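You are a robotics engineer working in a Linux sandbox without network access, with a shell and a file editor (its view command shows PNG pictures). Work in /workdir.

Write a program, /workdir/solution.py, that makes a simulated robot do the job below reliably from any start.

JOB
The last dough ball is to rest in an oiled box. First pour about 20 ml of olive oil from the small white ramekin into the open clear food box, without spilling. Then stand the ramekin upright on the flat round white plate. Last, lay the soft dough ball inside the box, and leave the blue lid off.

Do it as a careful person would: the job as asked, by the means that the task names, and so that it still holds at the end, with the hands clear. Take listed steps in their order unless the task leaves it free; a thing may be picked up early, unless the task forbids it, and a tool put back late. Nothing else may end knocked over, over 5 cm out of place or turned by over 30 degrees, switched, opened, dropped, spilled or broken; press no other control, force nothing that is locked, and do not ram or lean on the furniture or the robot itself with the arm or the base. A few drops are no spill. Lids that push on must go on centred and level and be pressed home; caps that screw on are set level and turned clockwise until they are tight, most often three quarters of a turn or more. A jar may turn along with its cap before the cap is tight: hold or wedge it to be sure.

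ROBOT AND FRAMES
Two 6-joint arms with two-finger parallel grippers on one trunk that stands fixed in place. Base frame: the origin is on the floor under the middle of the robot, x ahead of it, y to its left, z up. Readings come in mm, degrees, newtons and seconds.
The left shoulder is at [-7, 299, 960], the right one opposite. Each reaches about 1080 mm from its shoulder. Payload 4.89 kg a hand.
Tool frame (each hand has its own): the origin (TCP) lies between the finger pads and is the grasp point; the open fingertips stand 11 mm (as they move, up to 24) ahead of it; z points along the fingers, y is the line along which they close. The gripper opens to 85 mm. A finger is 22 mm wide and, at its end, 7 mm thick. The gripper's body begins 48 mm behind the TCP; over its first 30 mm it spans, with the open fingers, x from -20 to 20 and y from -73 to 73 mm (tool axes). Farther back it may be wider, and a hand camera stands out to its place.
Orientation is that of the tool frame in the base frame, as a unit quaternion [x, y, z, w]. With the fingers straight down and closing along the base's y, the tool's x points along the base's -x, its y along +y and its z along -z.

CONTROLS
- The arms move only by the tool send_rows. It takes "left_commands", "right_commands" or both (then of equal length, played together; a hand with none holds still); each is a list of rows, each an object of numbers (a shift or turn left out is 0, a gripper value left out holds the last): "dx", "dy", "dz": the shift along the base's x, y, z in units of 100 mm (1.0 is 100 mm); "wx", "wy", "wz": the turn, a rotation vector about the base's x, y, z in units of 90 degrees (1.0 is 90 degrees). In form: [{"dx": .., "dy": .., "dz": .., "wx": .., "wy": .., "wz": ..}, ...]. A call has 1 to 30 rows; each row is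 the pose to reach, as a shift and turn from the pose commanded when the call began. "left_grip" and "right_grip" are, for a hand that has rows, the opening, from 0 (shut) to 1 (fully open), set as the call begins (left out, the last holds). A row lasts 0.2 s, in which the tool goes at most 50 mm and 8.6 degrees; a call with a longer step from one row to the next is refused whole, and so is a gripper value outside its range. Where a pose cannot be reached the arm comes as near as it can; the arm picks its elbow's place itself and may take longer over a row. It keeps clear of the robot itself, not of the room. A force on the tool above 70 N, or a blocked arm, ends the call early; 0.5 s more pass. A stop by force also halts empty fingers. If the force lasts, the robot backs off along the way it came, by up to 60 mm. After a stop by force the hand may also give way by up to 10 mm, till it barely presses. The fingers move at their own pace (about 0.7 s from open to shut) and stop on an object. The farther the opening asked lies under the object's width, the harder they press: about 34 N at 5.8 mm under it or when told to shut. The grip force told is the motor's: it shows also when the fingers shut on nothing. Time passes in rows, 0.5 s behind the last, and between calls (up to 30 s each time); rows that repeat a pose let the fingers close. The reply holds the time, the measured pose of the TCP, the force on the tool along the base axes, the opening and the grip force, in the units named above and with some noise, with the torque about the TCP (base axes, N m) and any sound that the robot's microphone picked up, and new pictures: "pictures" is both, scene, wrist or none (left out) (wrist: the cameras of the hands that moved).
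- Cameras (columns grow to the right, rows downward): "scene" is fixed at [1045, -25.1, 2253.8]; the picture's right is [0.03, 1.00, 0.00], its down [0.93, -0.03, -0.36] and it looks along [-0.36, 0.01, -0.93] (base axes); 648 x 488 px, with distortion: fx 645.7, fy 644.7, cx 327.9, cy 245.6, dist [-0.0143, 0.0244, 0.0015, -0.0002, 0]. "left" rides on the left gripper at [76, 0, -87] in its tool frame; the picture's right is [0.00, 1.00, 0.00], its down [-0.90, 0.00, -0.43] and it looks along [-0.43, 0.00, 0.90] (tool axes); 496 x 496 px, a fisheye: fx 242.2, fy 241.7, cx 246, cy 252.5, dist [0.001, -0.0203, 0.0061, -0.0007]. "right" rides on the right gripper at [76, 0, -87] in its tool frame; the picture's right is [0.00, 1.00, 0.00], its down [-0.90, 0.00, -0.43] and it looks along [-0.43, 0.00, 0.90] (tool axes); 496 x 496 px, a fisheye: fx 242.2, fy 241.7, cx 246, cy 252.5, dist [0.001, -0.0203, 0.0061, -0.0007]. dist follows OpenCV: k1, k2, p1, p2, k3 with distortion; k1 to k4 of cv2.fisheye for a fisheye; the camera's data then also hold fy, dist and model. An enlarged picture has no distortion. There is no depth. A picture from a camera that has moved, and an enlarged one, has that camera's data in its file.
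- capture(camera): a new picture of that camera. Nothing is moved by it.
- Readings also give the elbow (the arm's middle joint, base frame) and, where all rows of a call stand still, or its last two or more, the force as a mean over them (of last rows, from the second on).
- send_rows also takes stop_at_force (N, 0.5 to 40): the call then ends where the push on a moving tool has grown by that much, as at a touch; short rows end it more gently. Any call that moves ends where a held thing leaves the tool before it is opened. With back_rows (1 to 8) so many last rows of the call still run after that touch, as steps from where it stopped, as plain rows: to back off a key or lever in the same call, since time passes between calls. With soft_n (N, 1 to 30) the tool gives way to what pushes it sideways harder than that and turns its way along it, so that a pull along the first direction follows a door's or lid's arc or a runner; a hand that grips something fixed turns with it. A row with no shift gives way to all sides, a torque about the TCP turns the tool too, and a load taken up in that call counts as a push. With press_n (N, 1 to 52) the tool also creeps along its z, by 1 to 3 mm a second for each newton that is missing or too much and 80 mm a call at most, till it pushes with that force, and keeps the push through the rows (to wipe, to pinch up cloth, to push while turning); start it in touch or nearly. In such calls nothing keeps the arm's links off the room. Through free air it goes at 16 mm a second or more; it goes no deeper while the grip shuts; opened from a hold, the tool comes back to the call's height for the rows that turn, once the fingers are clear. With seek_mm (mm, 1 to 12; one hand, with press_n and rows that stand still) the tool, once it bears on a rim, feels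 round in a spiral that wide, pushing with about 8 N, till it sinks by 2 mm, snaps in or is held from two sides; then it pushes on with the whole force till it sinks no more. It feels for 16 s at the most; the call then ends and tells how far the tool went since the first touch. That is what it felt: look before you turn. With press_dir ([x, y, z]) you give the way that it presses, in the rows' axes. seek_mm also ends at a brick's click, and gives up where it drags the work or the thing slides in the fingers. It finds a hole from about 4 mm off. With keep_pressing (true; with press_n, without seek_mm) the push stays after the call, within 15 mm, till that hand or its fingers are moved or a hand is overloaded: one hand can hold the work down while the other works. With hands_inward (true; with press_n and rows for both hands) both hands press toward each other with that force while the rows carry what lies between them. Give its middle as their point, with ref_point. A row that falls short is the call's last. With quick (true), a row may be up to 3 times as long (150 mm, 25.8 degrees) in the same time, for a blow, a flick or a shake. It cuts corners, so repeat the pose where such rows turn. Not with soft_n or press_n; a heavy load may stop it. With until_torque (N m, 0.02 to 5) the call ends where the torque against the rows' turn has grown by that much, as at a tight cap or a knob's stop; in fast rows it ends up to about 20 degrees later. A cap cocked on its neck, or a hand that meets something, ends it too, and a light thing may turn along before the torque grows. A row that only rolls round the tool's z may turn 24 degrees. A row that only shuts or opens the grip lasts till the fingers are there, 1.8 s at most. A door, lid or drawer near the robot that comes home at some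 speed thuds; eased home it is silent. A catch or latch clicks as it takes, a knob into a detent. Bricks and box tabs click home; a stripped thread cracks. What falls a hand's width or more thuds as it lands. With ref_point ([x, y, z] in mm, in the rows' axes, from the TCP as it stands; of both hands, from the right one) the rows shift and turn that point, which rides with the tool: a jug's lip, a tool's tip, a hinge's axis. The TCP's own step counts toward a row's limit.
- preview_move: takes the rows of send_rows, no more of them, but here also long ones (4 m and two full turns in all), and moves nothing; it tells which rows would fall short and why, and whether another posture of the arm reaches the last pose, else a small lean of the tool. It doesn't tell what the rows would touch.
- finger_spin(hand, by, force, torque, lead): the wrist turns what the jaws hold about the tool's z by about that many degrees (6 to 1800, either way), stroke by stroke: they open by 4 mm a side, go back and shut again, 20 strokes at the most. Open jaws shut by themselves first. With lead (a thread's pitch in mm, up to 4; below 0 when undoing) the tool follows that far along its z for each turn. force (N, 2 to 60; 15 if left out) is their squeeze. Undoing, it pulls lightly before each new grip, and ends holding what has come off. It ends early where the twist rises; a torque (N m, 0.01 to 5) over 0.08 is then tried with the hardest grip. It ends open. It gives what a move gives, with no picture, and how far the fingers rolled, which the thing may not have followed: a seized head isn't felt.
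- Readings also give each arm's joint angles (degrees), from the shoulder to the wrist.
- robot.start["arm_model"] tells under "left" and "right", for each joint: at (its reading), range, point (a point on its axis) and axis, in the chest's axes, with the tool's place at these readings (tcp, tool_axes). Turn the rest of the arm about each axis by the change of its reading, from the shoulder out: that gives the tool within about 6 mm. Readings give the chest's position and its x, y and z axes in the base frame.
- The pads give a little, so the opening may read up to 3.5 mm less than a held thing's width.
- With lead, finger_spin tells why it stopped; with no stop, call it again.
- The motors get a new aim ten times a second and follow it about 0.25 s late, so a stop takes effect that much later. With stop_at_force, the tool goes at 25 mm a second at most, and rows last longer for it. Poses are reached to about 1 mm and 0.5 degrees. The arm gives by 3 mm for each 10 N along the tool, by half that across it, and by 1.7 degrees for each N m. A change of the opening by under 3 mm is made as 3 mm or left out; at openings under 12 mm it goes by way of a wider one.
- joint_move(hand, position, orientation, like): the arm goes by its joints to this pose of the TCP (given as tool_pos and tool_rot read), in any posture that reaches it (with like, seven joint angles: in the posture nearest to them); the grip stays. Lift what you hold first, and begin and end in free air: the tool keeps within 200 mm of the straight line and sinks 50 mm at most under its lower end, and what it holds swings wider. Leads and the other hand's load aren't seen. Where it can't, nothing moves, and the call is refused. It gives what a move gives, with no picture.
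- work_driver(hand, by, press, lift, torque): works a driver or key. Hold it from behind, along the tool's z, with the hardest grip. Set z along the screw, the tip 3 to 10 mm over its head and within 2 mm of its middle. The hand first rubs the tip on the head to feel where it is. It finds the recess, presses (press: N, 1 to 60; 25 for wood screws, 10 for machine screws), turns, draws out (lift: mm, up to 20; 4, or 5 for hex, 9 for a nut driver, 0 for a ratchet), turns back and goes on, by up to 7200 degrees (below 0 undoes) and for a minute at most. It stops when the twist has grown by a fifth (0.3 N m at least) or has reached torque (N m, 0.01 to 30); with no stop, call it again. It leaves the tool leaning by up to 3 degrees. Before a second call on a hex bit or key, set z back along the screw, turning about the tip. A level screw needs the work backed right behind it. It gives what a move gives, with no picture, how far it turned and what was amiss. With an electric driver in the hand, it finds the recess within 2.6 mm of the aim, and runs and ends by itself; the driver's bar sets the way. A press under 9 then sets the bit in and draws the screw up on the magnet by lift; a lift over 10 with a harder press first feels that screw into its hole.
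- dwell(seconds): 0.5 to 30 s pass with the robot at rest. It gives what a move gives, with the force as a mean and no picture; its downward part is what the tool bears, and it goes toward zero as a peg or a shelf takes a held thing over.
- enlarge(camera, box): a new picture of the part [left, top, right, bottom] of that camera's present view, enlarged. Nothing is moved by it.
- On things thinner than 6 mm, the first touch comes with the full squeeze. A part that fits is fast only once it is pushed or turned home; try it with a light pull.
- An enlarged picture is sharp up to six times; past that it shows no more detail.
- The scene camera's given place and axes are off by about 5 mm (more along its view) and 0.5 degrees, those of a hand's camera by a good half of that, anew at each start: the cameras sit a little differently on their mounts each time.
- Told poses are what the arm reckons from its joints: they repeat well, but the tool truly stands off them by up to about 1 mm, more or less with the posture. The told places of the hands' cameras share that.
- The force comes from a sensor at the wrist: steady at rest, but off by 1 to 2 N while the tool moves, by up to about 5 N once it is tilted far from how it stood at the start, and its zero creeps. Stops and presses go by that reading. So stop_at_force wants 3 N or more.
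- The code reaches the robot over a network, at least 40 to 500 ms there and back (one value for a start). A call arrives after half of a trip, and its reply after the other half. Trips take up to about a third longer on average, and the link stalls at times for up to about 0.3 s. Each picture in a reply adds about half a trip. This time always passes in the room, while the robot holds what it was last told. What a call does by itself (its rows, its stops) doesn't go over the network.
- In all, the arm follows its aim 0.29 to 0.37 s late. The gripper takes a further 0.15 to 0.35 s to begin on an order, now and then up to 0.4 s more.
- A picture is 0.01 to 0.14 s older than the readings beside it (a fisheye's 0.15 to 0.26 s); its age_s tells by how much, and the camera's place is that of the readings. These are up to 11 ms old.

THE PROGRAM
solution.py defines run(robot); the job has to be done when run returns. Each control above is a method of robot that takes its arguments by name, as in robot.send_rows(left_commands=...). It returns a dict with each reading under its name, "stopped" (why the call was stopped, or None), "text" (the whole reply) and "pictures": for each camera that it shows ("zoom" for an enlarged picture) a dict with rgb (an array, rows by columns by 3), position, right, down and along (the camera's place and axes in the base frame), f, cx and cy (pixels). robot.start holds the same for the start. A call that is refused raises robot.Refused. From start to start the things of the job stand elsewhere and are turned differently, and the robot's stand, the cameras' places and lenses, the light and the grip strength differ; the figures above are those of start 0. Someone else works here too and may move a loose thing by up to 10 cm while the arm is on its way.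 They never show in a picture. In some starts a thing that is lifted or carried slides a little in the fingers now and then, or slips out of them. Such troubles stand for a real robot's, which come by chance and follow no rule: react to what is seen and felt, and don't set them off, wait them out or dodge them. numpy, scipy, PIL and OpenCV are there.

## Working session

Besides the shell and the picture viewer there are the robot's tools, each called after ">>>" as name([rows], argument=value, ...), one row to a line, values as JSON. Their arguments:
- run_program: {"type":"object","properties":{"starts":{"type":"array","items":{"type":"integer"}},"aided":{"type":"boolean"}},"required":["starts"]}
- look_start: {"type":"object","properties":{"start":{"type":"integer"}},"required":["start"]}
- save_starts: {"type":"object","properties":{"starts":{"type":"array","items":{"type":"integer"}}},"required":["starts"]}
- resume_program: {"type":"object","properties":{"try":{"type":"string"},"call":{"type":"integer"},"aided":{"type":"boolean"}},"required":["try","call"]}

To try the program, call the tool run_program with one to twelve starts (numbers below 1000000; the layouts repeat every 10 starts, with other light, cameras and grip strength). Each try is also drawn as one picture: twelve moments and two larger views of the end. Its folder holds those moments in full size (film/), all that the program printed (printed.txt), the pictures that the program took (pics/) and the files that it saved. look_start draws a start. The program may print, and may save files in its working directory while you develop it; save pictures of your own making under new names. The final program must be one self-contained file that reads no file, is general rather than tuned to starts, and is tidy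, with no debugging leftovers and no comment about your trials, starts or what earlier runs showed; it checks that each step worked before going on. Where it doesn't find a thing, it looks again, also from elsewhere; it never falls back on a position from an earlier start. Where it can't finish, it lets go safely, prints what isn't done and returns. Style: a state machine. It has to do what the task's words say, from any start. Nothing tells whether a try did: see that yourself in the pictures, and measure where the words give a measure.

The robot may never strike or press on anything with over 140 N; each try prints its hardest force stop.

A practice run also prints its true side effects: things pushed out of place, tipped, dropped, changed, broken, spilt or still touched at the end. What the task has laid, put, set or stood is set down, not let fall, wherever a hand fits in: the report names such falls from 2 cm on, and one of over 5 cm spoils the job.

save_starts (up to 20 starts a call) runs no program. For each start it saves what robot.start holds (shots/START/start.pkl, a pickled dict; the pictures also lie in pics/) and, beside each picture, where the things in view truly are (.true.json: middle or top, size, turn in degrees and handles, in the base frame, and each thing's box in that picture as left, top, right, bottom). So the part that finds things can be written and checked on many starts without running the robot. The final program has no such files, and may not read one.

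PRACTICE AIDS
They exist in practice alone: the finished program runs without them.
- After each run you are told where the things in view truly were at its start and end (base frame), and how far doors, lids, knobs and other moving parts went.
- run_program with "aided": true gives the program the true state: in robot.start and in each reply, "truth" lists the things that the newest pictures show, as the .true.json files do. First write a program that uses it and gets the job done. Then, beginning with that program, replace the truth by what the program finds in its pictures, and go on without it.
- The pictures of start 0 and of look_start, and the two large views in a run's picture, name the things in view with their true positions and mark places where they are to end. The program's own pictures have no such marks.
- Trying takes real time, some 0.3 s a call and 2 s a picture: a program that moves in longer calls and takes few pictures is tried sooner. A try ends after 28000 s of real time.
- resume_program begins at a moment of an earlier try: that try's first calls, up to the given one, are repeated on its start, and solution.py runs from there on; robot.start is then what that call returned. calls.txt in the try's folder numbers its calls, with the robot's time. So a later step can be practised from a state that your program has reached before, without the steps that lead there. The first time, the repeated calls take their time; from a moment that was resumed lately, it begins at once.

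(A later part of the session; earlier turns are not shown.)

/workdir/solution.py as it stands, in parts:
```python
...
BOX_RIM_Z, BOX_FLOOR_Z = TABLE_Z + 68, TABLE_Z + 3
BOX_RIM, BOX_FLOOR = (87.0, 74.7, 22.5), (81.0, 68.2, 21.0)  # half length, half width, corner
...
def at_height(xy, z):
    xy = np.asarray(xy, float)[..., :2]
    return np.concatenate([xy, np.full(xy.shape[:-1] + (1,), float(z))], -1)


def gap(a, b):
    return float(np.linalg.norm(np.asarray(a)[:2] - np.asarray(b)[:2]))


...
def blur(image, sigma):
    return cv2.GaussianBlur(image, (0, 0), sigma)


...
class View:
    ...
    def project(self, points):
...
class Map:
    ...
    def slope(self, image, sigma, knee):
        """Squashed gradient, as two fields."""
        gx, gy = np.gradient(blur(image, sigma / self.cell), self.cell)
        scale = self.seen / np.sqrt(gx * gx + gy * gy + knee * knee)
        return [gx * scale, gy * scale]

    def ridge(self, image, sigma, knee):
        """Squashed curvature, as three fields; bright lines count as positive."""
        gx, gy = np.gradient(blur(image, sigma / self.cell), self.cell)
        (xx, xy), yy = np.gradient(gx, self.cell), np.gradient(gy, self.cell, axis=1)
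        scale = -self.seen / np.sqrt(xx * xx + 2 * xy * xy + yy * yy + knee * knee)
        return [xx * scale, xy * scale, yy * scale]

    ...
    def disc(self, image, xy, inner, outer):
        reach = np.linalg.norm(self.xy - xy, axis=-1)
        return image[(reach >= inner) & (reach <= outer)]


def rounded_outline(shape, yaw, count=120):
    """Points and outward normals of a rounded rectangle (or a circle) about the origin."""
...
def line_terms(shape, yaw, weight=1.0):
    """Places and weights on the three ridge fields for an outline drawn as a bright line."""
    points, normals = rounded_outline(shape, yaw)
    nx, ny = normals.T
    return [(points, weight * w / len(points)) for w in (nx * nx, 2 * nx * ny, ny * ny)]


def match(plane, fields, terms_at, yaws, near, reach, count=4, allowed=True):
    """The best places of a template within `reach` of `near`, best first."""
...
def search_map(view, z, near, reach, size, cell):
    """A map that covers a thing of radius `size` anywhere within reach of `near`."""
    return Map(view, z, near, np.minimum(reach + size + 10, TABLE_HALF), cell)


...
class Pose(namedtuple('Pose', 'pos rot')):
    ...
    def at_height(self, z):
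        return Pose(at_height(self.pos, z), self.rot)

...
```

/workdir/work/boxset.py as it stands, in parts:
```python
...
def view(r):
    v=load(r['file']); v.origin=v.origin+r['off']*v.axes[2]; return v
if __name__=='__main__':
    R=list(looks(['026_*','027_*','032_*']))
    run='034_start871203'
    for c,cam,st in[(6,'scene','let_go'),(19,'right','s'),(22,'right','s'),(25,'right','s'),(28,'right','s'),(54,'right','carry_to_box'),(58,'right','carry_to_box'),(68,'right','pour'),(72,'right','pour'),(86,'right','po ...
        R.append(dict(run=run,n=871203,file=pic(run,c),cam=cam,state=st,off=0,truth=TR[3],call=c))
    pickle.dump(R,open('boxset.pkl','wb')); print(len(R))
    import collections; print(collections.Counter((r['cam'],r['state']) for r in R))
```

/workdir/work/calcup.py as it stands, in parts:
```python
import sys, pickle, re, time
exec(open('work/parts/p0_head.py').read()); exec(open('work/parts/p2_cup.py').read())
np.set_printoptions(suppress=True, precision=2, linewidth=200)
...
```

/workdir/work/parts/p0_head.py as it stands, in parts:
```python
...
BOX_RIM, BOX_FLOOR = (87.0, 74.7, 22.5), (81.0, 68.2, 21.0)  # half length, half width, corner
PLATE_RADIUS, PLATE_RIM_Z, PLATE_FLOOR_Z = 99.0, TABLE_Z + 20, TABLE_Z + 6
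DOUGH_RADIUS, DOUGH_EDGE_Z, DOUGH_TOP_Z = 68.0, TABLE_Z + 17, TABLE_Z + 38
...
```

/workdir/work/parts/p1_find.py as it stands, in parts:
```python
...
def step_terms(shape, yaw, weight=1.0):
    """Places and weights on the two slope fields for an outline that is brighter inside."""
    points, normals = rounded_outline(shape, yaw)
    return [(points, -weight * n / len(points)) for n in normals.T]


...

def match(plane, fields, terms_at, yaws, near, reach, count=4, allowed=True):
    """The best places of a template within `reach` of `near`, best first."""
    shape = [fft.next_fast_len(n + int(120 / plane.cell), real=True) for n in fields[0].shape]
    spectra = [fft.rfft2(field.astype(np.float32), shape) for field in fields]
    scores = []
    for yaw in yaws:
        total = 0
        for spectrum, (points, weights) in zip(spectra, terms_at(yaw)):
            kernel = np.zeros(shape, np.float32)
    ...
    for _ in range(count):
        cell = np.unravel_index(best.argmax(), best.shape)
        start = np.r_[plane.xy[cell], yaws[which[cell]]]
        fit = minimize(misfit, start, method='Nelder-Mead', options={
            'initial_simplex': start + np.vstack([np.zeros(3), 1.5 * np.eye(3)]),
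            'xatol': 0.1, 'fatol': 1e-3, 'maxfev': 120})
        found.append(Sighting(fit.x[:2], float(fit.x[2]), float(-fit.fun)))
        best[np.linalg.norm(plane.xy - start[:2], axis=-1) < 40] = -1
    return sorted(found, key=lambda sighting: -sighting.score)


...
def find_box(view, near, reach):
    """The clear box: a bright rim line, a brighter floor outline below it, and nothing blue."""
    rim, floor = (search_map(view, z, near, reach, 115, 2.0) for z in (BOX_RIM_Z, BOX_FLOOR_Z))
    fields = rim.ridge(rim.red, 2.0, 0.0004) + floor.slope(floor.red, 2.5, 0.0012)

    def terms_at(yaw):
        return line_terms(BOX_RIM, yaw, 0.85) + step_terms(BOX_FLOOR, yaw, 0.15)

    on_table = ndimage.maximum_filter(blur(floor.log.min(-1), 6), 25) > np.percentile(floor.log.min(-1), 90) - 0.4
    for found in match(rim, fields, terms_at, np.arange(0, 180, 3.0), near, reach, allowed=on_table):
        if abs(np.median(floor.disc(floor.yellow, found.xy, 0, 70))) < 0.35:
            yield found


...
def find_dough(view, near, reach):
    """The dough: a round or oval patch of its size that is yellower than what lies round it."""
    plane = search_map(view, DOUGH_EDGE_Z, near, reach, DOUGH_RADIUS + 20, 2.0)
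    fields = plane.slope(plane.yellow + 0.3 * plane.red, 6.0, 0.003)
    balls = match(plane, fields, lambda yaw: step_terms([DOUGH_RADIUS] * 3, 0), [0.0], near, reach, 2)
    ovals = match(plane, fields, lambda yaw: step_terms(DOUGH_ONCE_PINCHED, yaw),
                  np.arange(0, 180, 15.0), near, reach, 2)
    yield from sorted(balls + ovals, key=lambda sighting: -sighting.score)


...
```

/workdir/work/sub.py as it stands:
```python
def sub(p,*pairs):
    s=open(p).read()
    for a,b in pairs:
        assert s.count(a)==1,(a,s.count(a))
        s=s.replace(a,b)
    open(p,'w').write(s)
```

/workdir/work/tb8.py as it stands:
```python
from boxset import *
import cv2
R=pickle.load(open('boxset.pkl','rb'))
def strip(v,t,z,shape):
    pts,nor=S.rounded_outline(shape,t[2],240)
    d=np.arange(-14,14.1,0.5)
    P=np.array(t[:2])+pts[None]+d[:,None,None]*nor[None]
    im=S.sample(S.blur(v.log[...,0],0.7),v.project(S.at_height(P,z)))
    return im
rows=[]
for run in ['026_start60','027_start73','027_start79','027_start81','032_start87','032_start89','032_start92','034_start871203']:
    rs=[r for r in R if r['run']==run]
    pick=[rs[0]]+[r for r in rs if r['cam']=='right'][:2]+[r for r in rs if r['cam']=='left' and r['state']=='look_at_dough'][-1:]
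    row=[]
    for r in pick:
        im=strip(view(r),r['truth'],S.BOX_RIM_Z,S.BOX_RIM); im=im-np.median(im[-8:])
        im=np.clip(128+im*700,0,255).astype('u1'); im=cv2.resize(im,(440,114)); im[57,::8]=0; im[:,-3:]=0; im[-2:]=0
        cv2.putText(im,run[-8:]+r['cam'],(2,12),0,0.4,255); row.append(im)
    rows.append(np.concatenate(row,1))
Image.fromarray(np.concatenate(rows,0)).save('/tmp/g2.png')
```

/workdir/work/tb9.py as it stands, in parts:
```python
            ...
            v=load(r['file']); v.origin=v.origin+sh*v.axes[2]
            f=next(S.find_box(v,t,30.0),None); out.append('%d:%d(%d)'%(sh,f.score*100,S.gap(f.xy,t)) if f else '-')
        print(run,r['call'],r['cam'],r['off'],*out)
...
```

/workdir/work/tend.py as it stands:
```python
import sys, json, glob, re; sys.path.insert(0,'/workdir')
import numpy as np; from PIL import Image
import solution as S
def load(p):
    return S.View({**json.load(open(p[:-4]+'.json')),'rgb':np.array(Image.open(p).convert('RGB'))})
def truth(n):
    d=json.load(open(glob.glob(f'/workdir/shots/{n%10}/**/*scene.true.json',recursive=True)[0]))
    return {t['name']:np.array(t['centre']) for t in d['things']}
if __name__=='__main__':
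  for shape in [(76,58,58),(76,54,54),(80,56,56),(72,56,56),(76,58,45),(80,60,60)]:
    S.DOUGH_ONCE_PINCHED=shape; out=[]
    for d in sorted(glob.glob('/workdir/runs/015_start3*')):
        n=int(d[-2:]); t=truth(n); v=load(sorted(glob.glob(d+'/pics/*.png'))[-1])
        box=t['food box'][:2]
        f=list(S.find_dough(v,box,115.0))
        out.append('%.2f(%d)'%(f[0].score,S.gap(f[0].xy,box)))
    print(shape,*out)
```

View /tmp/g2.png

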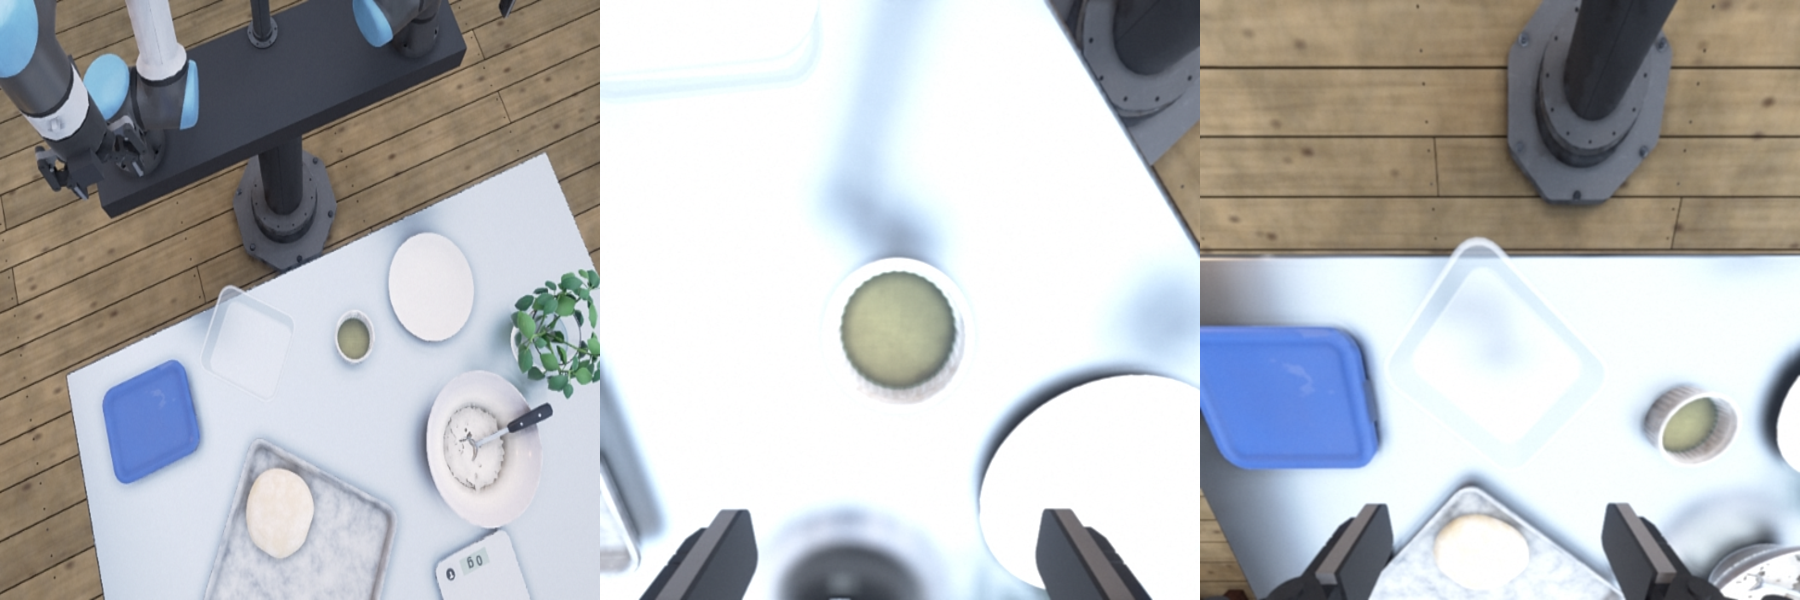

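```bash
cd /workdir/work && cat > tb10.py <<'E'
from boxset import *
from multiprocessing import Pool
from solution import *
import sys, time
R=pickle.load(open('boxset.pkl','rb'))
def wall_terms(shape,yaw,weight,sight,inset):
    points,normals=rounded_outline(shape,yaw)
    side=np.clip((0.09+normals@sight)/0.06,-1,1)   # 1 where the wall shows its inside
    points=points-inset*side[:,None]*normals
    return [(points,-weight*side*n/len(points)) for n in normals.T]
def make(wl,wr,wf,scales=(1.0,),inset=2.0,sig=2.0):
    def finder(view,near,reach):
        out=[]; told=view.origin
        for sc in scales:
            view.origin=told+(1-sc)*np.linalg.norm(told-at_height(near,BOX_RIM_Z))*view.axes[2]
            rim,floor=(search_map(view,z,near,reach,115,2.0) for z in(BOX_RIM_Z,BOX_FLOOR_Z))
            sight=(near-view.origin[:2])/(view.origin[2]-BOX_RIM_Z)
            fields=rim.ridge(rim.red,2.0,0.0004)+rim.slope(rim.red,sig,0.0012)+floor.slope(floor.red,2.5,0.0012)
            terms_at=lambda yaw: line_terms(BOX_RIM,yaw,wl)+wall_terms(BOX_RIM,yaw,-wr,sight,inset)+wall_terms(BOX_FLOOR,yaw,wf,sight,0)
            on_table=ndimage.maximum_filter(blur(floor.log.min(-1),6),25)>np.percentile(floor.log.min(-1),90)-0.4
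            out+=[f for f in match(rim,fields,terms_at,np.arange(0,180,3.0),near,reach,allowed=on_table) if abs(np.median(floor.disc(floor.yellow,f.xy,0,70)))<0.35]
        view.origin=told
        return sorted(out,key=lambda s:-s.score)
    return finder
def cls(r):
    k={'lay_dough':'lay','carry_to_box':'carry','check_dough':'end'}.get(r['state'],r['state'])
    return r['cam'][0]+k
def one(a):
    name,r=a; v=view(r); t=np.array(r['truth'][:2],float)
    f=list(V[name](v,t,115.0)); good=[x for x in f if gap(x.xy,t)<(25 if r['cam']=='scene' else 12) and abs((x.yaw-r['truth'][2]+90)%180-90)<8]
    bad=[x.score for x in f if not any(x is g for g in good)]
    return (good[0].score if good else 0, max(bad,default=0), gap(good[0].xy,t) if good else np.nan)
def shows(r):
    v=view(r); return v.shows(v.project(at_height(r['truth'][:2],950)))
def report(name,Rs,p):
    t0=time.time(); out=np.array(p.map(one,[(name,r) for r in Rs])); dark=np.array([r['n']==871203 for r in Rs])
    print(name,'%.2fs'%((time.time()-t0)*2/len(Rs)),'good pct',np.percentile(out[:,0],[2,10,25,50,75]).round(2),'bad pct',np.percentile(out[:,1],[50,90,99,100]).round(2),'wrong first',(out[:,0]<out[:,1]).sum(),'margin',np.percentile(out[:,0]-out[:,1],[5,25,50]).round(2),'err',np.nanpercentile(out[:,2],[50,95]).round(1))
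    print('    dark:',' '.join('%d/%d'%(100*o[0],100*o[1]) for o in out[dark]),flush=True)
    return out
V={'old':find_box,'wall':make(0,0.55,0.45),'mix':make(0.45,0.3,0.25),'mix2':make(0.3,0.4,0.3),'line':make(0.85,0,0.15)}
if __name__=='__main__':
    Rs=[r for i,r in enumerate(R) if (i%3==0 or r['n'] in(871203,89,73)) and shows(r)]; print(len(Rs))
    with Pool(2) as p:
        for name in V: report(name,Rs,p)
E
python3 tb10.py
```

```text
171
old 0.24s good pct [0.   0.   0.59 0.79 0.89] bad pct [0.45 0.53 0.61 0.63] wrong first 20 margin [-0.47  0.16  0.33] err [3.8 9.8]
    dark: 72/38 0/56 73/48 0/43 60/48 65/53 44/43 66/45 0/41 58/50 0/56 72/51 0/45 0/47 68/46 0/45 0/47 0/45 0/43 56/44
wall 0.33s good pct [0.   0.   0.   0.54 0.71] bad pct [0.4  0.48 0.56 0.57] wrong first 55 margin [-0.48 -0.36  0.16] err [ 5.4 10.5]
    dark: 48/34 0/49 49/32 81/42 78/32 62/38 53/32 62/38 0/35 56/34 60/44 50/33 0/40 0/36 0/34 0/35 0/41 0/36 50/39 0/40
mix 0.32s good pct [0.   0.   0.49 0.63 0.79] bad pct [0.38 0.45 0.51 0.52] wrong first 26 margin [-0.44  0.13  0.24] err [ 4.5 10.5]
    dark: 52/26 0/45 52/35 47/33 60/36 59/37 45/31 44/33 0/33 45/31 0/47 54/41 0/36 35/34 44/34 0/34 0/39 0/34 0/38 46/35
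mix2 0.34s good pct [0.   0.   0.46 0.59 0.76] bad pct [0.38 0.45 0.5  0.53] wrong first 29 margin [-0.42  0.09  0.22] err [ 4.6 10.5]
    dark: 48/25 0/44 48/32 57/32 60/30 57/35 46/31 48/34 0/32 43/32 51/40 51/37 0/36 0/35 0/34 0/35 0/39 0/33 0/42 44/34
line 0.33s good pct [0.   0.   0.55 0.76 0.88] bad pct [0.46 0.52 0.6  0.61] wrong first 24 margin [-0.5   0.1   0.28] err [3.9 9.8]
    dark: 64/42 0/59 60/45 0/47 62/48 69/50 45/41 61/49 0/45 50/44 0/58 60/53 0/45 55/45 76/47 0/44 0/44 0/42 0/49 52/43
```

```bash
cd /workdir/work && cat > tb11.py <<'E'
from tb10 import *
for r in R:
    if r['n']==871203 and r['call'] in (6,19,22,25,28,120,123,129,132,151,176) and shows(r):
      for name in('old','wall'):
        t=np.array(r['truth'][:2],float); out=[]
        for sh in np.arange(-16,17,4)*(1 if r['cam']!='scene' else 4):
            v=load(r['file']); v.origin=v.origin+sh*v.axes[2]
            f=next(iter(V[name](v,t,30.0)),None); out.append('%d:%d(%d)'%(sh,f.score*100,S.gap(f.xy,t)) if f else '-')
        print(r['call'],np.round(v.origin),name,*out)
import cv2
from tb8 import strip
rows=[]
for run in ['026_start60','027_start73','032_start92','034_start871203']:
    rs=[r for r in R if r['run']==run]
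    pick=[rs[0]]+[r for r in rs if r['cam']=='right'][:2]+[r for r in rs if r['cam']=='left' and r['state']=='look_at_dough'][-1:]
    row=[]
    for r in pick:
        im=strip(view(r),r['truth'],S.BOX_FLOOR_Z,S.BOX_FLOOR); im=im-np.median(im[:8])
        im=np.clip(128+im*500,0,255).astype('u1'); im=cv2.resize(im,(440,114)); im[57,::8]=0; im[:,-3:]=0; im[-2:]=0
        cv2.putText(im,run[-8:]+r['cam'],(2,12),0,0.4,255); row.append(im)
    rows.append(np.concatenate(row,1))
Image.fromarray(np.concatenate(rows,0)).save('/tmp/g3.png')
E
python3 tb11.py
```

```text
6 [ 813.  -39. 1967.] old -64:67(1) -48:68(23) -32:76(19) -16:77(16) 0:72(15) 16:59(14) 32:55(26) 48:76(1) 64:78(4)
6 [ 813.  -39. 1967.] wall -64:57(21) -48:56(19) -32:54(16) -16:52(12) 0:48(4) 16:49(2) 32:49(5) 48:52(8) 64:55(11)
19 [ 629. -162. 1248.] old -16:61(15) -12:55(14) -8:56(22) -4:55(21) 0:54(21) 4:55(20) 8:54(20) 12:58(7) 16:69(6)
19 [ 629. -162. 1248.] wall -16:59(4) -12:58(5) -8:55(6) -4:51(8) 0:49(13) 4:48(13) 8:50(4) 12:54(3) 16:56(3)
22 [ 564. -228. 1233.] old -16:54(19) -12:58(10) -8:68(9) -4:72(8) 0:73(8) 4:71(8) 8:64(9) 12:60(10) 16:53(12)
22 [ 564. -228. 1233.] wall -16:53(5) -12:51(6) -8:47(6) -4:48(2) 0:48(3) 4:50(5) 8:53(9) 12:56(9) 16:54(9)
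25 [ 650. -394. 1337.] old -16:58(13) -12:55(12) -8:49(11) -4:43(17) 0:43(17) 4:43(17) 8:40(17) 12:39(22) 16:47(5)
25 [ 650. -394. 1337.] wall -16:74(5) -12:77(4) -8:80(3) -4:81(3) 0:81(2) 4:80(2) 8:80(2) 12:78(2) 16:77(3)
28 [ 501. -422. 1322.] old -16:58(13) -12:58(12) -8:59(8) -4:61(8) 0:62(7) 4:63(7) 8:62(9) 12:60(10) 16:59(9)
28 [ 501. -422. 1322.] wall -16:70(4) -12:76(3) -8:78(3) -4:79(4) 0:78(4) 4:77(5) 8:75(5) 12:73(5) 16:71(4)
120 [ 631. -147. 1248.] old -16:51(20) -12:50(10) -8:51(10) -4:50(23) 0:56(23) 4:59(23) 8:58(23) 12:64(6) 16:73(7)
120 [ 631. -147. 1248.] wall -16:68(5) -12:70(5) -8:69(6) -4:64(8) 0:60(10) 4:54(11) 8:60(2) 12:64(1) 16:66(1)
123 [ 565. -212. 1232.] old -16:61(29) -12:62(10) -8:69(9) -4:72(8) 0:72(9) 4:65(9) 8:56(10) 12:53(12) 16:52(8)
123 [ 565. -212. 1232.] wall -16:53(5) -12:51(6) -8:48(6) -4:50(6) 0:50(7) 4:49(6) 8:55(9) 12:57(9) 16:55(7)
129 [ 601.  112. 1324.] old -16:47(6) -12:50(5) -8:49(5) -4:45(4) 0:33(26) 4:33(31) 8:34(30) 12:35(30) 16:38(8)
129 [ 601.  112. 1324.] wall -16:25(18) -12:26(30) -8:26(29) -4:25(29) 0:35(40) 4:36(37) 8:36(34) 12:36(33) 16:35(32)
132 [ 500.  132. 1323.] old -16:57(8) -12:58(7) -8:58(6) -4:55(6) 0:42(9) 4:40(19) 8:44(18) 12:45(17) 16:51(7)
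132 [ 500.  132. 1323.] wall -16:29(17) -12:28(16) -8:28(16) -4:26(15) 0:26(18) 4:27(1) 8:32(1) 12:37(0) 16:38(1)
151 [ 501.  132. 1323.] old -16:59(8) -12:63(7) -8:67(6) -4:68(5) 0:68(5) 4:66(4) 8:58(4) 12:41(9) 16:45(8)
151 [ 501.  132. 1323.] wall -16:33(18) -12:33(17) -8:33(16) -4:33(16) 0:34(15) 4:34(15) 8:35(14) 12:35(14) 16:35(13)
176 [ 638. -145. 1248.] old -16:53(20) -12:51(19) -8:47(18) -4:44(15) 0:43(20) 4:47(19) 8:50(18) 12:60(7) 16:66(8)
176 [ 638. -145. 1248.] wall -16:54(5) -12:52(6) -8:50(7) -4:49(9) 0:50(7) 4:54(4) 8:57(3) 12:59(2) 16:59(1)
```

View /tmp/g3.png

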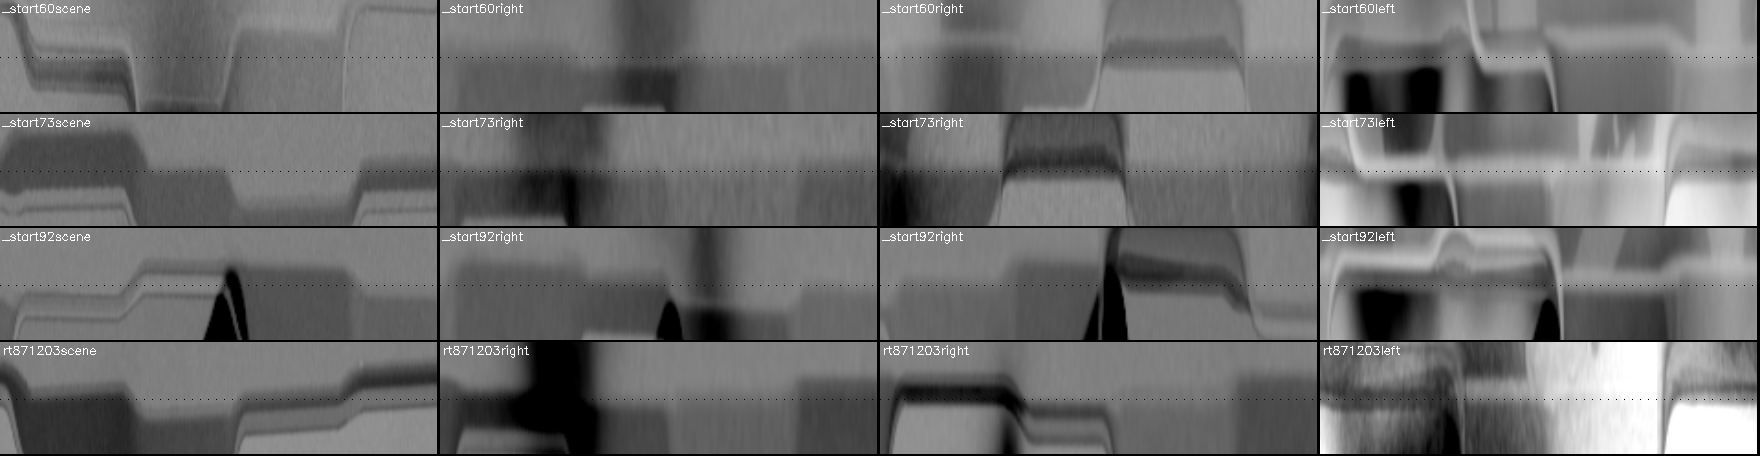

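```bash
cd /workdir/work && python3 - <<'E'
from sub import sub
sub('tb10.py',("side=np.clip((0.09+normals@sight)/0.06,-1,1)","side=np.clip((0.09+(normals*(points+sight[:2])).sum(1)/sight[2])/0.06,-1,1)"),
("sight=(near-view.origin[:2])/(view.origin[2]-BOX_RIM_Z)","sight=np.r_[near-view.origin[:2],view.origin[2]-BOX_RIM_Z]"),
("V={'old':find_box,'wall':make(0,0.55,0.45),'mix':make(0.45,0.3,0.25),'mix2':make(0.3,0.4,0.3),'line':make(0.85,0,0.15)}",
"""def both(*fs): return lambda *a: sorted(sum((list(f(*a)) for f in fs),[]),key=lambda s:-s.score)
SC=(0.976,1,1.024)
V={'old':find_box,'wall':make(0,0.55,0.45),'mix':make(0.45,0.3,0.25),'mix2':make(0.6,0.22,0.18),'line':make(0.85,0,0.15),
'both':both(make(0.85,0,0.15),make(0,0.55,0.45)),'line3':make(0.85,0,0.15,SC),'both3':both(make(0.85,0,0.15,SC),make(0,0.55,0.45))}"""))
E
python3 tb10.py
```

```text
171
old 0.25s good pct [0.   0.   0.59 0.79 0.89] bad pct [0.45 0.53 0.61 0.63] wrong first 20 margin [-0.47  0.16  0.33] err [3.8 9.8]
    dark: 72/38 0/56 73/48 0/43 60/48 65/53 44/43 66/45 0/41 58/50 0/56 72/51 0/45 0/47 68/46 0/45 0/47 0/45 0/43 56/44
wall 0.33s good pct [0.   0.   0.3  0.64 0.89] bad pct [0.4  0.48 0.64 0.64] wrong first 49 margin [-0.44 -0.15  0.27] err [ 4.1 10.2]
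    dark: 78/37 97/40 64/32 82/49 79/39 63/39 54/33 63/37 35/39 57/33 96/36 74/37 0/39 0/35 0/35 0/36 0/37 0/37 89/38 63/32
mix 0.32s good pct [0.   0.35 0.51 0.69 0.87] bad pct [0.37 0.45 0.52 0.56] wrong first 18 margin [-0.36  0.14  0.28] err [ 4.4 10. ]
    dark: 49/25 49/35 51/33 49/34 60/30 59/37 46/33 45/34 0/32 46/32 52/29 50/37 0/36 35/34 44/33 0/35 0/38 0/34 49/34 41/35
mix2 0.33s good pct [0.   0.41 0.54 0.73 0.88] bad pct [0.39 0.47 0.51 0.55] wrong first 15 margin [-0.36  0.16  0.32] err [4.3 9.8]
    dark: 56/28 0/50 57/38 43/34 61/34 63/44 45/35 50/35 0/35 49/33 0/50 57/43 0/38 41/35 55/34 0/35 0/39 0/35 43/35 47/40
line 0.33s good pct [0.   0.   0.55 0.79 0.92] bad pct [0.46 0.53 0.61 0.63] wrong first 23 margin [-0.5   0.12  0.3 ] err [4.  9.8]
    dark: 71/39 0/56 64/44 0/47 62/48 69/50 45/41 60/48 0/42 50/44 0/56 64/52 43/46 55/45 76/48 0/44 0/42 0/42 0/43 52/43
both 0.66s good pct [0.   0.49 0.62 0.83 0.93] bad pct [0.47 0.55 0.64 0.64] wrong first 12 margin [-0.15  0.16  0.32] err [3.8 9.3]
    dark: 78/39 97/56 64/44 82/49 79/48 69/50 54/41 63/48 35/42 57/44 96/56 74/52 43/46 55/45 76/48 0/44 0/42 0/42 89/43 63/43
line3 0.97s good pct [0.   0.48 0.6  0.83 0.93] bad pct [0.51 0.6  0.72 0.8 ] wrong first 18 margin [-0.44  0.11  0.28] err [4.  9.5]
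    dark: 75/57 0/56 64/47 0/54 62/59 69/50 45/44 60/49 0/43 50/46 0/59 64/52 56/48 68/48 76/48 0/46 0/43 0/50 0/49 54/48
both3 1.31s good pct [0.   0.51 0.63 0.86 0.94] bad pct [0.51 0.61 0.72 0.8 ] wrong first 14 margin [-0.04  0.14  0.29] err [3.8 9.3]
    dark: 78/57 97/56 64/47 82/54 79/59 69/50 54/44 63/49 35/43 57/46 96/59 74/52 56/48 68/48 76/48 0/46 0/43 0/50 89/49 63/48
```

```bash
cd /workdir/work && cp /workdir/solution.py /workdir/work/solution_v033.py && python3 - <<'E'
from sub import sub
sub('parts/p1_find.py',
('''def match(plane, fields''','''def wall_terms(shape, yaw, eye, weight, inset=0.0):
    """Like `step_terms` for an edge of a flared wall, but reversed where `eye` sees the wall from outside."""
    points, normals = rounded_outline(shape, yaw)
    slant = (normals * (points - eye[:2])).sum(1) / eye[2]
    side = np.clip((BOX_FLARE + slant) / 0.06, -1, 1)
    return [(points - inset * side[:, None] * normals, -weight * side * n / len(points)) for n in normals.T]


def best_first(sightings):
    """The sightings by falling score, without those that repeat a better one."""
    kept = []
    for found in sorted(sightings, key=lambda sighting: -sighting.score):
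        if all(gap(found.xy, other.xy) > 15 for other in kept):
            kept.append(found)
    return kept


def match(plane, fields'''),
('''    return sorted(found, key=lambda sighting: -sighting.score)
''','''    return best_first(found)
'''),
('''    yield from sorted(balls + ovals, key=lambda sighting: -sighting.score)
''','''    yield from best_first(balls + ovals)
'''),
('''    """The clear box: a bright rim line, a brighter floor outline below it, and nothing blue."""
    rim, floor = (search_map(view, z, near, reach, 115, 2.0) for z in (BOX_RIM_Z, BOX_FLOOR_Z))
    fields = rim.ridge(rim.red, 2.0, 0.0004) + floor.slope(floor.red, 2.5, 0.0012)

    def terms_at(yaw):
        return line_terms(BOX_RIM, yaw, 0.85) + step_terms(BOX_FLOOR, yaw, 0.15)

    on_table = ndimage.maximum_filter(blur(floor.log.min(-1), 6), 25) > np.percentile(floor.log.min(-1), 90) - 0.4
    for found in match(rim, fields, terms_at, np.arange(0, 180, 3.0), near, reach, allowed=on_table):
''','''    """The clear box: depending on the light a bright rim or a dark wall, with nothing blue inside."""
    rim, floor = (search_map(view, z, near, reach, 115, 2.0) for z in (BOX_RIM_Z, BOX_FLOOR_Z))
    floor_fields, eye = floor.slope(floor.red, 2.5, 0.0012), view.origin - at_height(near, BOX_RIM_Z)
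    on_table = ndimage.maximum_filter(blur(floor.log.min(-1), 6), 25) > np.percentile(floor.log.min(-1), 90) - 0.4

    def bright_rim(yaw):
        return line_terms(BOX_RIM, yaw, 0.85) + step_terms(BOX_FLOOR, yaw, 0.15)

    def dark_wall(yaw):
        return wall_terms(BOX_RIM, yaw, eye, -0.55, 2.0) + wall_terms(BOX_FLOOR, yaw, eye, 0.45)

    def matches(rim_fields, terms_at):
        return match(rim, rim_fields + floor_fields, terms_at, np.arange(0, 180, 3.0), near, reach, allowed=on_table)

    for found in best_first(matches(rim.ridge(rim.red, 2.0, 0.0004), bright_rim)
                            + matches(rim.slope(rim.red, 2.0, 0.0012), dark_wall)):
'''))
sub('parts/p0_head.py',
('''PLATE_RADIUS, PLATE_RIM_Z''','''BOX_FLARE = 0.09  # of its wall, outward per unit of height
PLATE_RADIUS, PLATE_RIM_Z'''))
E
sh build.sh; cat > tb12.py <<'E'
from boxset import *
from multiprocessing import Pool
import solution_v033 as O
R=[r for r in pickle.load(open('boxset.pkl','rb')) if (lambda v:v.shows(v.project(S.at_height(r['truth'][:2],950))))(view(r))]
def one(a):
    r,err=a; t=np.array(r['truth'][:2],float); out=[]
    for M in(O,S):
        v=view(r); v.origin=v.origin+err*v.axes[2]
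        f=list(M.find_box(v,t+[3,-2],115.0)); good=[x for x in f if S.gap(x.xy,t)<(28 if r['cam']=='scene' else 14) and abs((x.yaw-r['truth'][2]+90)%180-90)<8]
        bad=[x.score for x in f if not any(x is g for g in good)]
        out+=[good[0].score if good else 0, max(bad,default=0), S.gap(good[0].xy,t) if good else np.nan]
    return out
if __name__=='__main__':
  with Pool(2) as p:
    for err,Rs in((0,R),(-8,R[::5]),(8,R[1::5])):
        A=np.array(p.map(one,[(r,err) for r in Rs]))
        for name,o in(('old',A[:,:3]),('new',A[:,3:])):
            print(err,name,len(o),'sure',(o[:,0]>0.64).sum(),'good pct',np.percentile(o[:,0],[2,10,25,50,75]).round(2),'bad',np.percentile(o[:,1],[50,90,99,100]).round(2),'wrong first',(o[:,0]<o[:,1]).sum(),'wrong sure',((o[:,0]<o[:,1])&(o[:,1]>.64)).sum(),'err',np.nanpercentile(o[:,2],[50,95]).round(1),flush=True)
        if err==0:
            for r,a in zip(Rs,A):
                if a[3]<a[4] or a[4]>0.6: print('   ',r['run'],r['call'],r['cam'],r['state'],a.round(2))
E
time python3 tb12.py
```

```text
0 old 416 sure 312 good pct [0.   0.55 0.64 0.82 0.91] bad [0.46 0.52 0.58 0.63] wrong first 22 wrong sure 0 err [3.8 9.7]
0 new 416 sure 324 good pct [0.   0.57 0.66 0.85 0.93] bad [0.46 0.53 0.63 0.64] wrong first 14 wrong sure 0 err [3.9 9.4]
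    026_start65 88 right look_at_dough [0.   0.36  nan 0.   0.36  nan]
    026_start66 54 right pour [0.  0.6 nan 0.  0.6 nan]
    026_start67 111 left lay_dough [0.72 0.48 0.4  0.72 0.63 0.4 ]
    026_start67 115 left lay_dough [0.   0.57  nan 0.   0.57  nan]
    027_start73 117 left lay_dough [0.43 0.49 2.6  0.43 0.49 2.6 ]
    027_start76 54 right pour [0.   0.59  nan 0.   0.59  nan]
    027_start77 111 left lay_dough [0.91 0.52 5.95 0.91 0.64 5.95]
    027_start84 94 left look_at_dough [0.92 0.47 2.57 0.92 0.61 2.57]
    032_start87 126 left lay_dough [0.9  0.51 5.06 0.9  0.64 5.06]
    032_start89 26 right let_go [0.   0.63  nan 0.96 0.63 7.29]
    032_start89 62 right carry_to_box [0.   0.41  nan 0.   0.41  nan]
    032_start89 63 scene carry_to_box [0.   0.55  nan 0.35 0.55 5.92]
    032_start89 66 right carry_to_box [0.  0.4 nan 0.  0.4 nan]
    032_start89 113 right look_at_dough [0.   0.63  nan 0.94 0.63 8.04]
    032_start97 118 left lay_dough [0.9  0.5  3.66 0.9  0.64 3.66]
    034_start871203 72 right pour [0.   0.42  nan 0.   0.42  nan]
    034_start871203 129 left look_at_dough [0.   0.47  nan 0.   0.47  nan]
    034_start871203 132 left look_at_dough [0.   0.46  nan 0.   0.46  nan]
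    034_start871203 155 left lay_dough [0.   0.47  nan 0.   0.47  nan]
    034_start871203 159 left lay_dough [0.   0.48  nan 0.   0.48  nan]
    034_start871203 162 left lay_dough [0.   0.45  nan 0.   0.45  nan]
-8 old 84 sure 40 good pct [0.   0.   0.54 0.63 0.78] bad [0.46 0.54 0.7  0.78] wrong first 14 wrong sure 2 err [ 5.9 12.4]
-8 new 84 sure 53 good pct [0.   0.53 0.59 0.77 0.88] bad [0.46 0.55 0.7  0.78] wrong first 6 wrong sure 2 err [ 5.3 10.3]
8 old 83 sure 48 good pct [0.   0.   0.55 0.66 0.81] bad [0.45 0.54 0.58 0.59] wrong first 15 wrong sure 0 err [3.4 9.9]
8 new 83 sure 57 good pct [0.   0.51 0.6  0.69 0.84] bad [0.45 0.54 0.6  0.65] wrong first 6 wrong sure 0 err [3.8 7.9]
real	3m28.017s
user	6m21.982s
sys	0m16.943s
```

>>> save_starts(starts=[200,201,202,203,204,205,206,207,208,209,210,211,212,213,214,215,216,217,218,219])

```text
shots/200: start.pkl, pics/000_scene.true.json, pics/000_right.true.json, pics/000_left.true.json
shots/201: start.pkl, pics/000_scene.true.json, pics/000_right.true.json, pics/000_left.true.json
shots/202: start.pkl, pics/000_scene.true.json, pics/000_right.true.json, pics/000_left.true.json
shots/203: start.pkl, pics/000_scene.true.json, pics/000_right.true.json, pics/000_left.true.json
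shots/204: start.pkl, pics/000_scene.true.json, pics/000_right.true.json, pics/000_left.true.json
shots/205: start.pkl, pics/000_scene.true.json, pics/000_right.true.json, pics/000_left.true.json
shots/206: start.pkl, pics/000_scene.true.json, pics/000_right.true.json, pics/000_left.true.json
shots/207: start.pkl, pics/000_scene.true.json, pics/000_right.true.json, pics/000_left.true.json
shots/208: start.pkl, pics/000_scene.true.json, pics/000_right.true.json, pics/000_left.true.json
shots/209: start.pkl, pics/000_scene.true.json, pics/000_right.true.json, pics/000_left.true.json
shots/210: start.pkl, pics/000_scene.true.json, pics/000_right.true.json, pics/000_left.true.json
shots/211: start.pkl, pics/000_scene.true.json, pics/000_right.true.json, pics/000_left.true.json
shots/212: start.pkl, pics/000_scene.true.json, pics/000_right.true.json, pics/000_left.true.json
shots/213: start.pkl, pics/000_scene.true.json, pics/000_right.true.json, pics/000_left.true.json
shots/214: start.pkl, pics/000_scene.true.json, pics/000_right.true.json, pics/000_left.true.json
shots/215: start.pkl, pics/000_scene.true.json, pics/000_right.true.json, pics/000_left.true.json
shots/216: start.pkl, pics/000_scene.true.json, pics/000_right.true.json, pics/000_left.true.json
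shots/217: start.pkl, pics/000_scene.true.json, pics/000_right.true.json, pics/000_left.true.json
shots/218: start.pkl, pics/000_scene.true.json, pics/000_right.true.json, pics/000_left.true.json
shots/219: start.pkl, pics/000_scene.true.json, pics/000_right.true.json, pics/000_left.true.json
```

```bash
cd /workdir/work && cat > tb13.py <<'E'
from boxset import *
import cv2
R=pickle.load(open('boxset.pkl','rb')); ims=[]
for run,c in(('026_start67',111),('032_start87',126),('027_start84',94),('034_start871203',129),('034_start871203',132),('034_start871203',155),('034_start871203',159),('034_start871203',162)):
    r=[r for r in R if r['run']==run and r['call']==c][0]; v=view(r); t=np.array(r['truth'][:2],float); im=v.rgb.astype('u1').copy()
    fl=S.search_map(v,S.BOX_FLOOR_Z,t,115,115,2.0)
    for f,col in zip(list(S.find_box(v,t+[3,-2],115.0))[:2],((0,160,0),(255,0,0))):
        print(run,c,(f.xy-t).round(),round(f.yaw),round(f.score,2),'yellow %.2f'%np.median(fl.disc(fl.yellow,f.xy,0,70)))
        for p in v.project(S.at_height(S.rounded_outline(S.BOX_RIM,f.yaw,60)[0]+f.xy,S.BOX_RIM_Z)): cv2.circle(im,tuple(int(x) for x in p),2,col,-1)
    ims.append(cv2.resize(im,(450,450),interpolation=cv2.INTER_AREA))
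Image.fromarray(np.concatenate([np.concatenate(ims[i:i+4],1) for i in range(0,8,4)],0)).save('/tmp/g2.png')
E
python3 tb13.py
```

```text
026_start67 111 [0. 0.] 10 0.72 yellow -0.08
026_start67 111 [  6. -33.] 9 0.63 yellow -0.08
032_start87 126 [4. 3.] 11 0.9 yellow -0.11
032_start87 126 [ 10. -29.] 10 0.64 yellow -0.11
027_start84 94 [-2.  1.] 127 0.92 yellow -0.06
027_start84 94 [ 16. -24.] 126 0.61 yellow -0.06
034_start871203 129 [-51. -76.] 2 0.47 yellow -0.15
034_start871203 129 [-60.  86.] 92 0.45 yellow -0.10
034_start871203 132 [-14. -70.] 84 0.46 yellow -0.14
034_start871203 132 [-3. 50.] 173 0.46 yellow -0.14
034_start871203 155 [-66. -21.] 90 0.47 yellow -0.15
034_start871203 155 [-53.  69.] 78 0.43 yellow -0.16
034_start871203 159 [-64. -42.] 86 0.48 yellow -0.15
034_start871203 159 [-66. -77.] 89 0.45 yellow -0.15
034_start871203 162 [-62.  22.] 82 0.45 yellow -0.14
034_start871203 162 [-36. -10.] 26 0.44 yellow -0.13
```

View /tmp/g2.png

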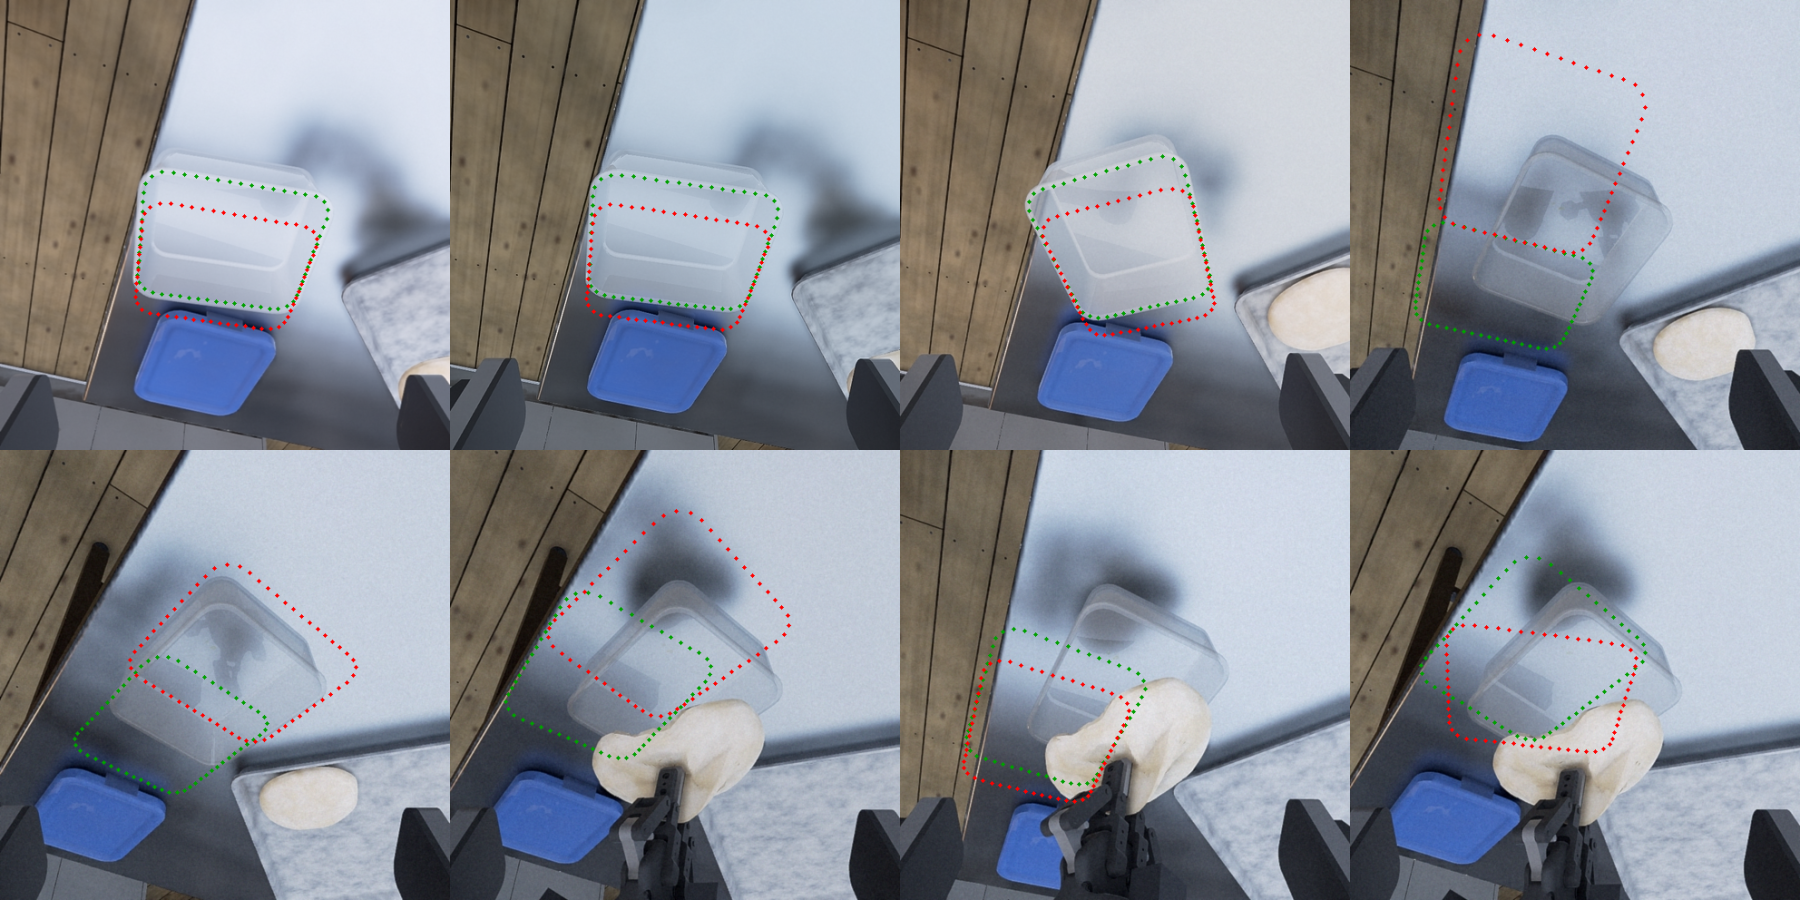

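```bash
cd /workdir/work && cat > tb14.py <<'E'
from tb10 import *
import solution_v033 as O
def grain(m,image,sigma,smooth,knee,hp):
    g=blur(image,sigma/m.cell)
    if hp: g=g-blur(image,hp/m.cell)
    gx,gy=np.gradient(g,m.cell)
    a,b,c=[blur(x,smooth/m.cell) for x in(gx*gx-gy*gy,2*gx*gy,gx*gx+gy*gy)]
    sc=m.seen/(c+knee*knee)
    return [a*sc,b*sc]
def eterms(shape,yaw,w):
    p,n=rounded_outline(shape,yaw); nx,ny=n.T
    return [(p,w*x/len(p)) for x in(nx*nx-ny*ny,2*nx*ny)]
def edge(wr,sigma=1.0,smooth=2.0,knee=0.001,hp=0,wl=0):
    def finder(view,near,reach):
        rim,floor=(search_map(view,z,near,reach,115,2.0) for z in(BOX_RIM_Z,BOX_FLOOR_Z))
        fields=grain(rim,rim.red,sigma,smooth,knee,hp)+grain(floor,floor.red,sigma,smooth,knee,hp)+(rim.ridge(rim.red,2.0,0.0004) if wl else [])
        terms_at=lambda yaw: eterms(BOX_RIM,yaw,wr*(1-wl))+eterms(BOX_FLOOR,yaw,(1-wr)*(1-wl))+(line_terms(BOX_RIM,yaw,wl) if wl else [])
        on_table=ndimage.maximum_filter(blur(floor.log.min(-1),6),25)>np.percentile(floor.log.min(-1),90)-0.4
        return [f for f in match(rim,fields,terms_at,np.arange(0,180,3.0),near,reach,allowed=on_table) if abs(np.median(floor.disc(floor.yellow,f.xy,0,70)))<0.35]
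    return finder
V.update({'v033':O.find_box,'e':edge(.6),'e_hp':edge(.6,hp=4),'e_hp_k2':edge(.6,hp=4,knee=.002),'e_hp3':edge(.6,hp=2.5,knee=.001),'e_hp_l':edge(.6,hp=4,wl=.3)})
if __name__=='__main__':
    Rs=[r for i,r in enumerate(R) if (i%3==0 or r['n'] in(871203,89,73)) and shows(r)]
    with Pool(2) as p:
        for name in ['v033','e','e_hp','e_hp_k2','e_hp3','e_hp_l']: report(name,Rs,p)
E
python3 tb14.py
```

```text
v033 0.25s good pct [0.   0.   0.59 0.79 0.89] bad pct [0.45 0.53 0.61 0.63] wrong first 20 margin [-0.47  0.16  0.33] err [3.8 9.8]
    dark: 72/38 0/56 73/48 0/43 60/48 65/53 44/43 66/45 0/41 58/50 0/56 72/51 0/45 0/47 68/46 0/45 0/47 0/45 0/43 56/44
e 0.22s good pct [0.49 0.56 0.66 0.88 0.9 ] bad pct [0.45 0.57 0.64 0.67] wrong first 2 margin [0.07 0.23 0.37] err [3.8 9.5]
    dark: 97/43 94/56 93/44 88/39 86/50 83/54 73/40 70/43 48/42 67/43 94/45 93/46 79/42 77/48 81/41 51/42 45/44 53/40 88/47 87/46
e_hp 0.23s good pct [0.47 0.56 0.63 0.84 0.88] bad pct [0.41 0.52 0.59 0.63] wrong first 3 margin [0.13 0.27 0.4 ] err [3.9 9.4]
    dark: 93/63 86/48 84/42 83/38 80/43 80/39 68/31 61/38 47/39 60/40 86/46 83/41 79/37 77/37 80/40 54/37 47/34 55/35 83/46 82/40
e_hp_k2 0.23s good pct [0.45 0.53 0.6  0.77 0.84] bad pct [0.39 0.48 0.54 0.6 ] wrong first 3 margin [0.11 0.24 0.35] err [ 4.  10.1]
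    dark: 89/59 79/38 77/39 76/33 74/41 75/38 64/28 57/36 46/39 56/38 80/49 76/38 78/38 75/37 78/39 53/36 46/33 54/35 78/42 77/39
e_hp3 0.23s good pct [0.18 0.52 0.6  0.78 0.84] bad pct [0.38 0.49 0.55 0.57] wrong first 4 margin [0.12 0.25 0.36] err [4.  9.6]
    dark: 91/47 79/38 78/38 77/33 74/34 74/36 65/29 58/32 48/39 58/38 80/49 77/38 76/36 73/36 76/36 51/36 44/33 53/34 79/48 78/39
e_hp_l 0.33s good pct [0.13 0.56 0.62 0.85 0.9 ] bad pct [0.4  0.5  0.56 0.59] wrong first 6 margin [0.13 0.25 0.39] err [ 4.2 10.3]
    dark: 80/36 0/56 74/42 61/31 73/42 69/44 56/34 59/35 0/45 58/41 0/58 72/44 69/36 70/39 81/39 45/33 35/34 45/33 58/38 69/41
```

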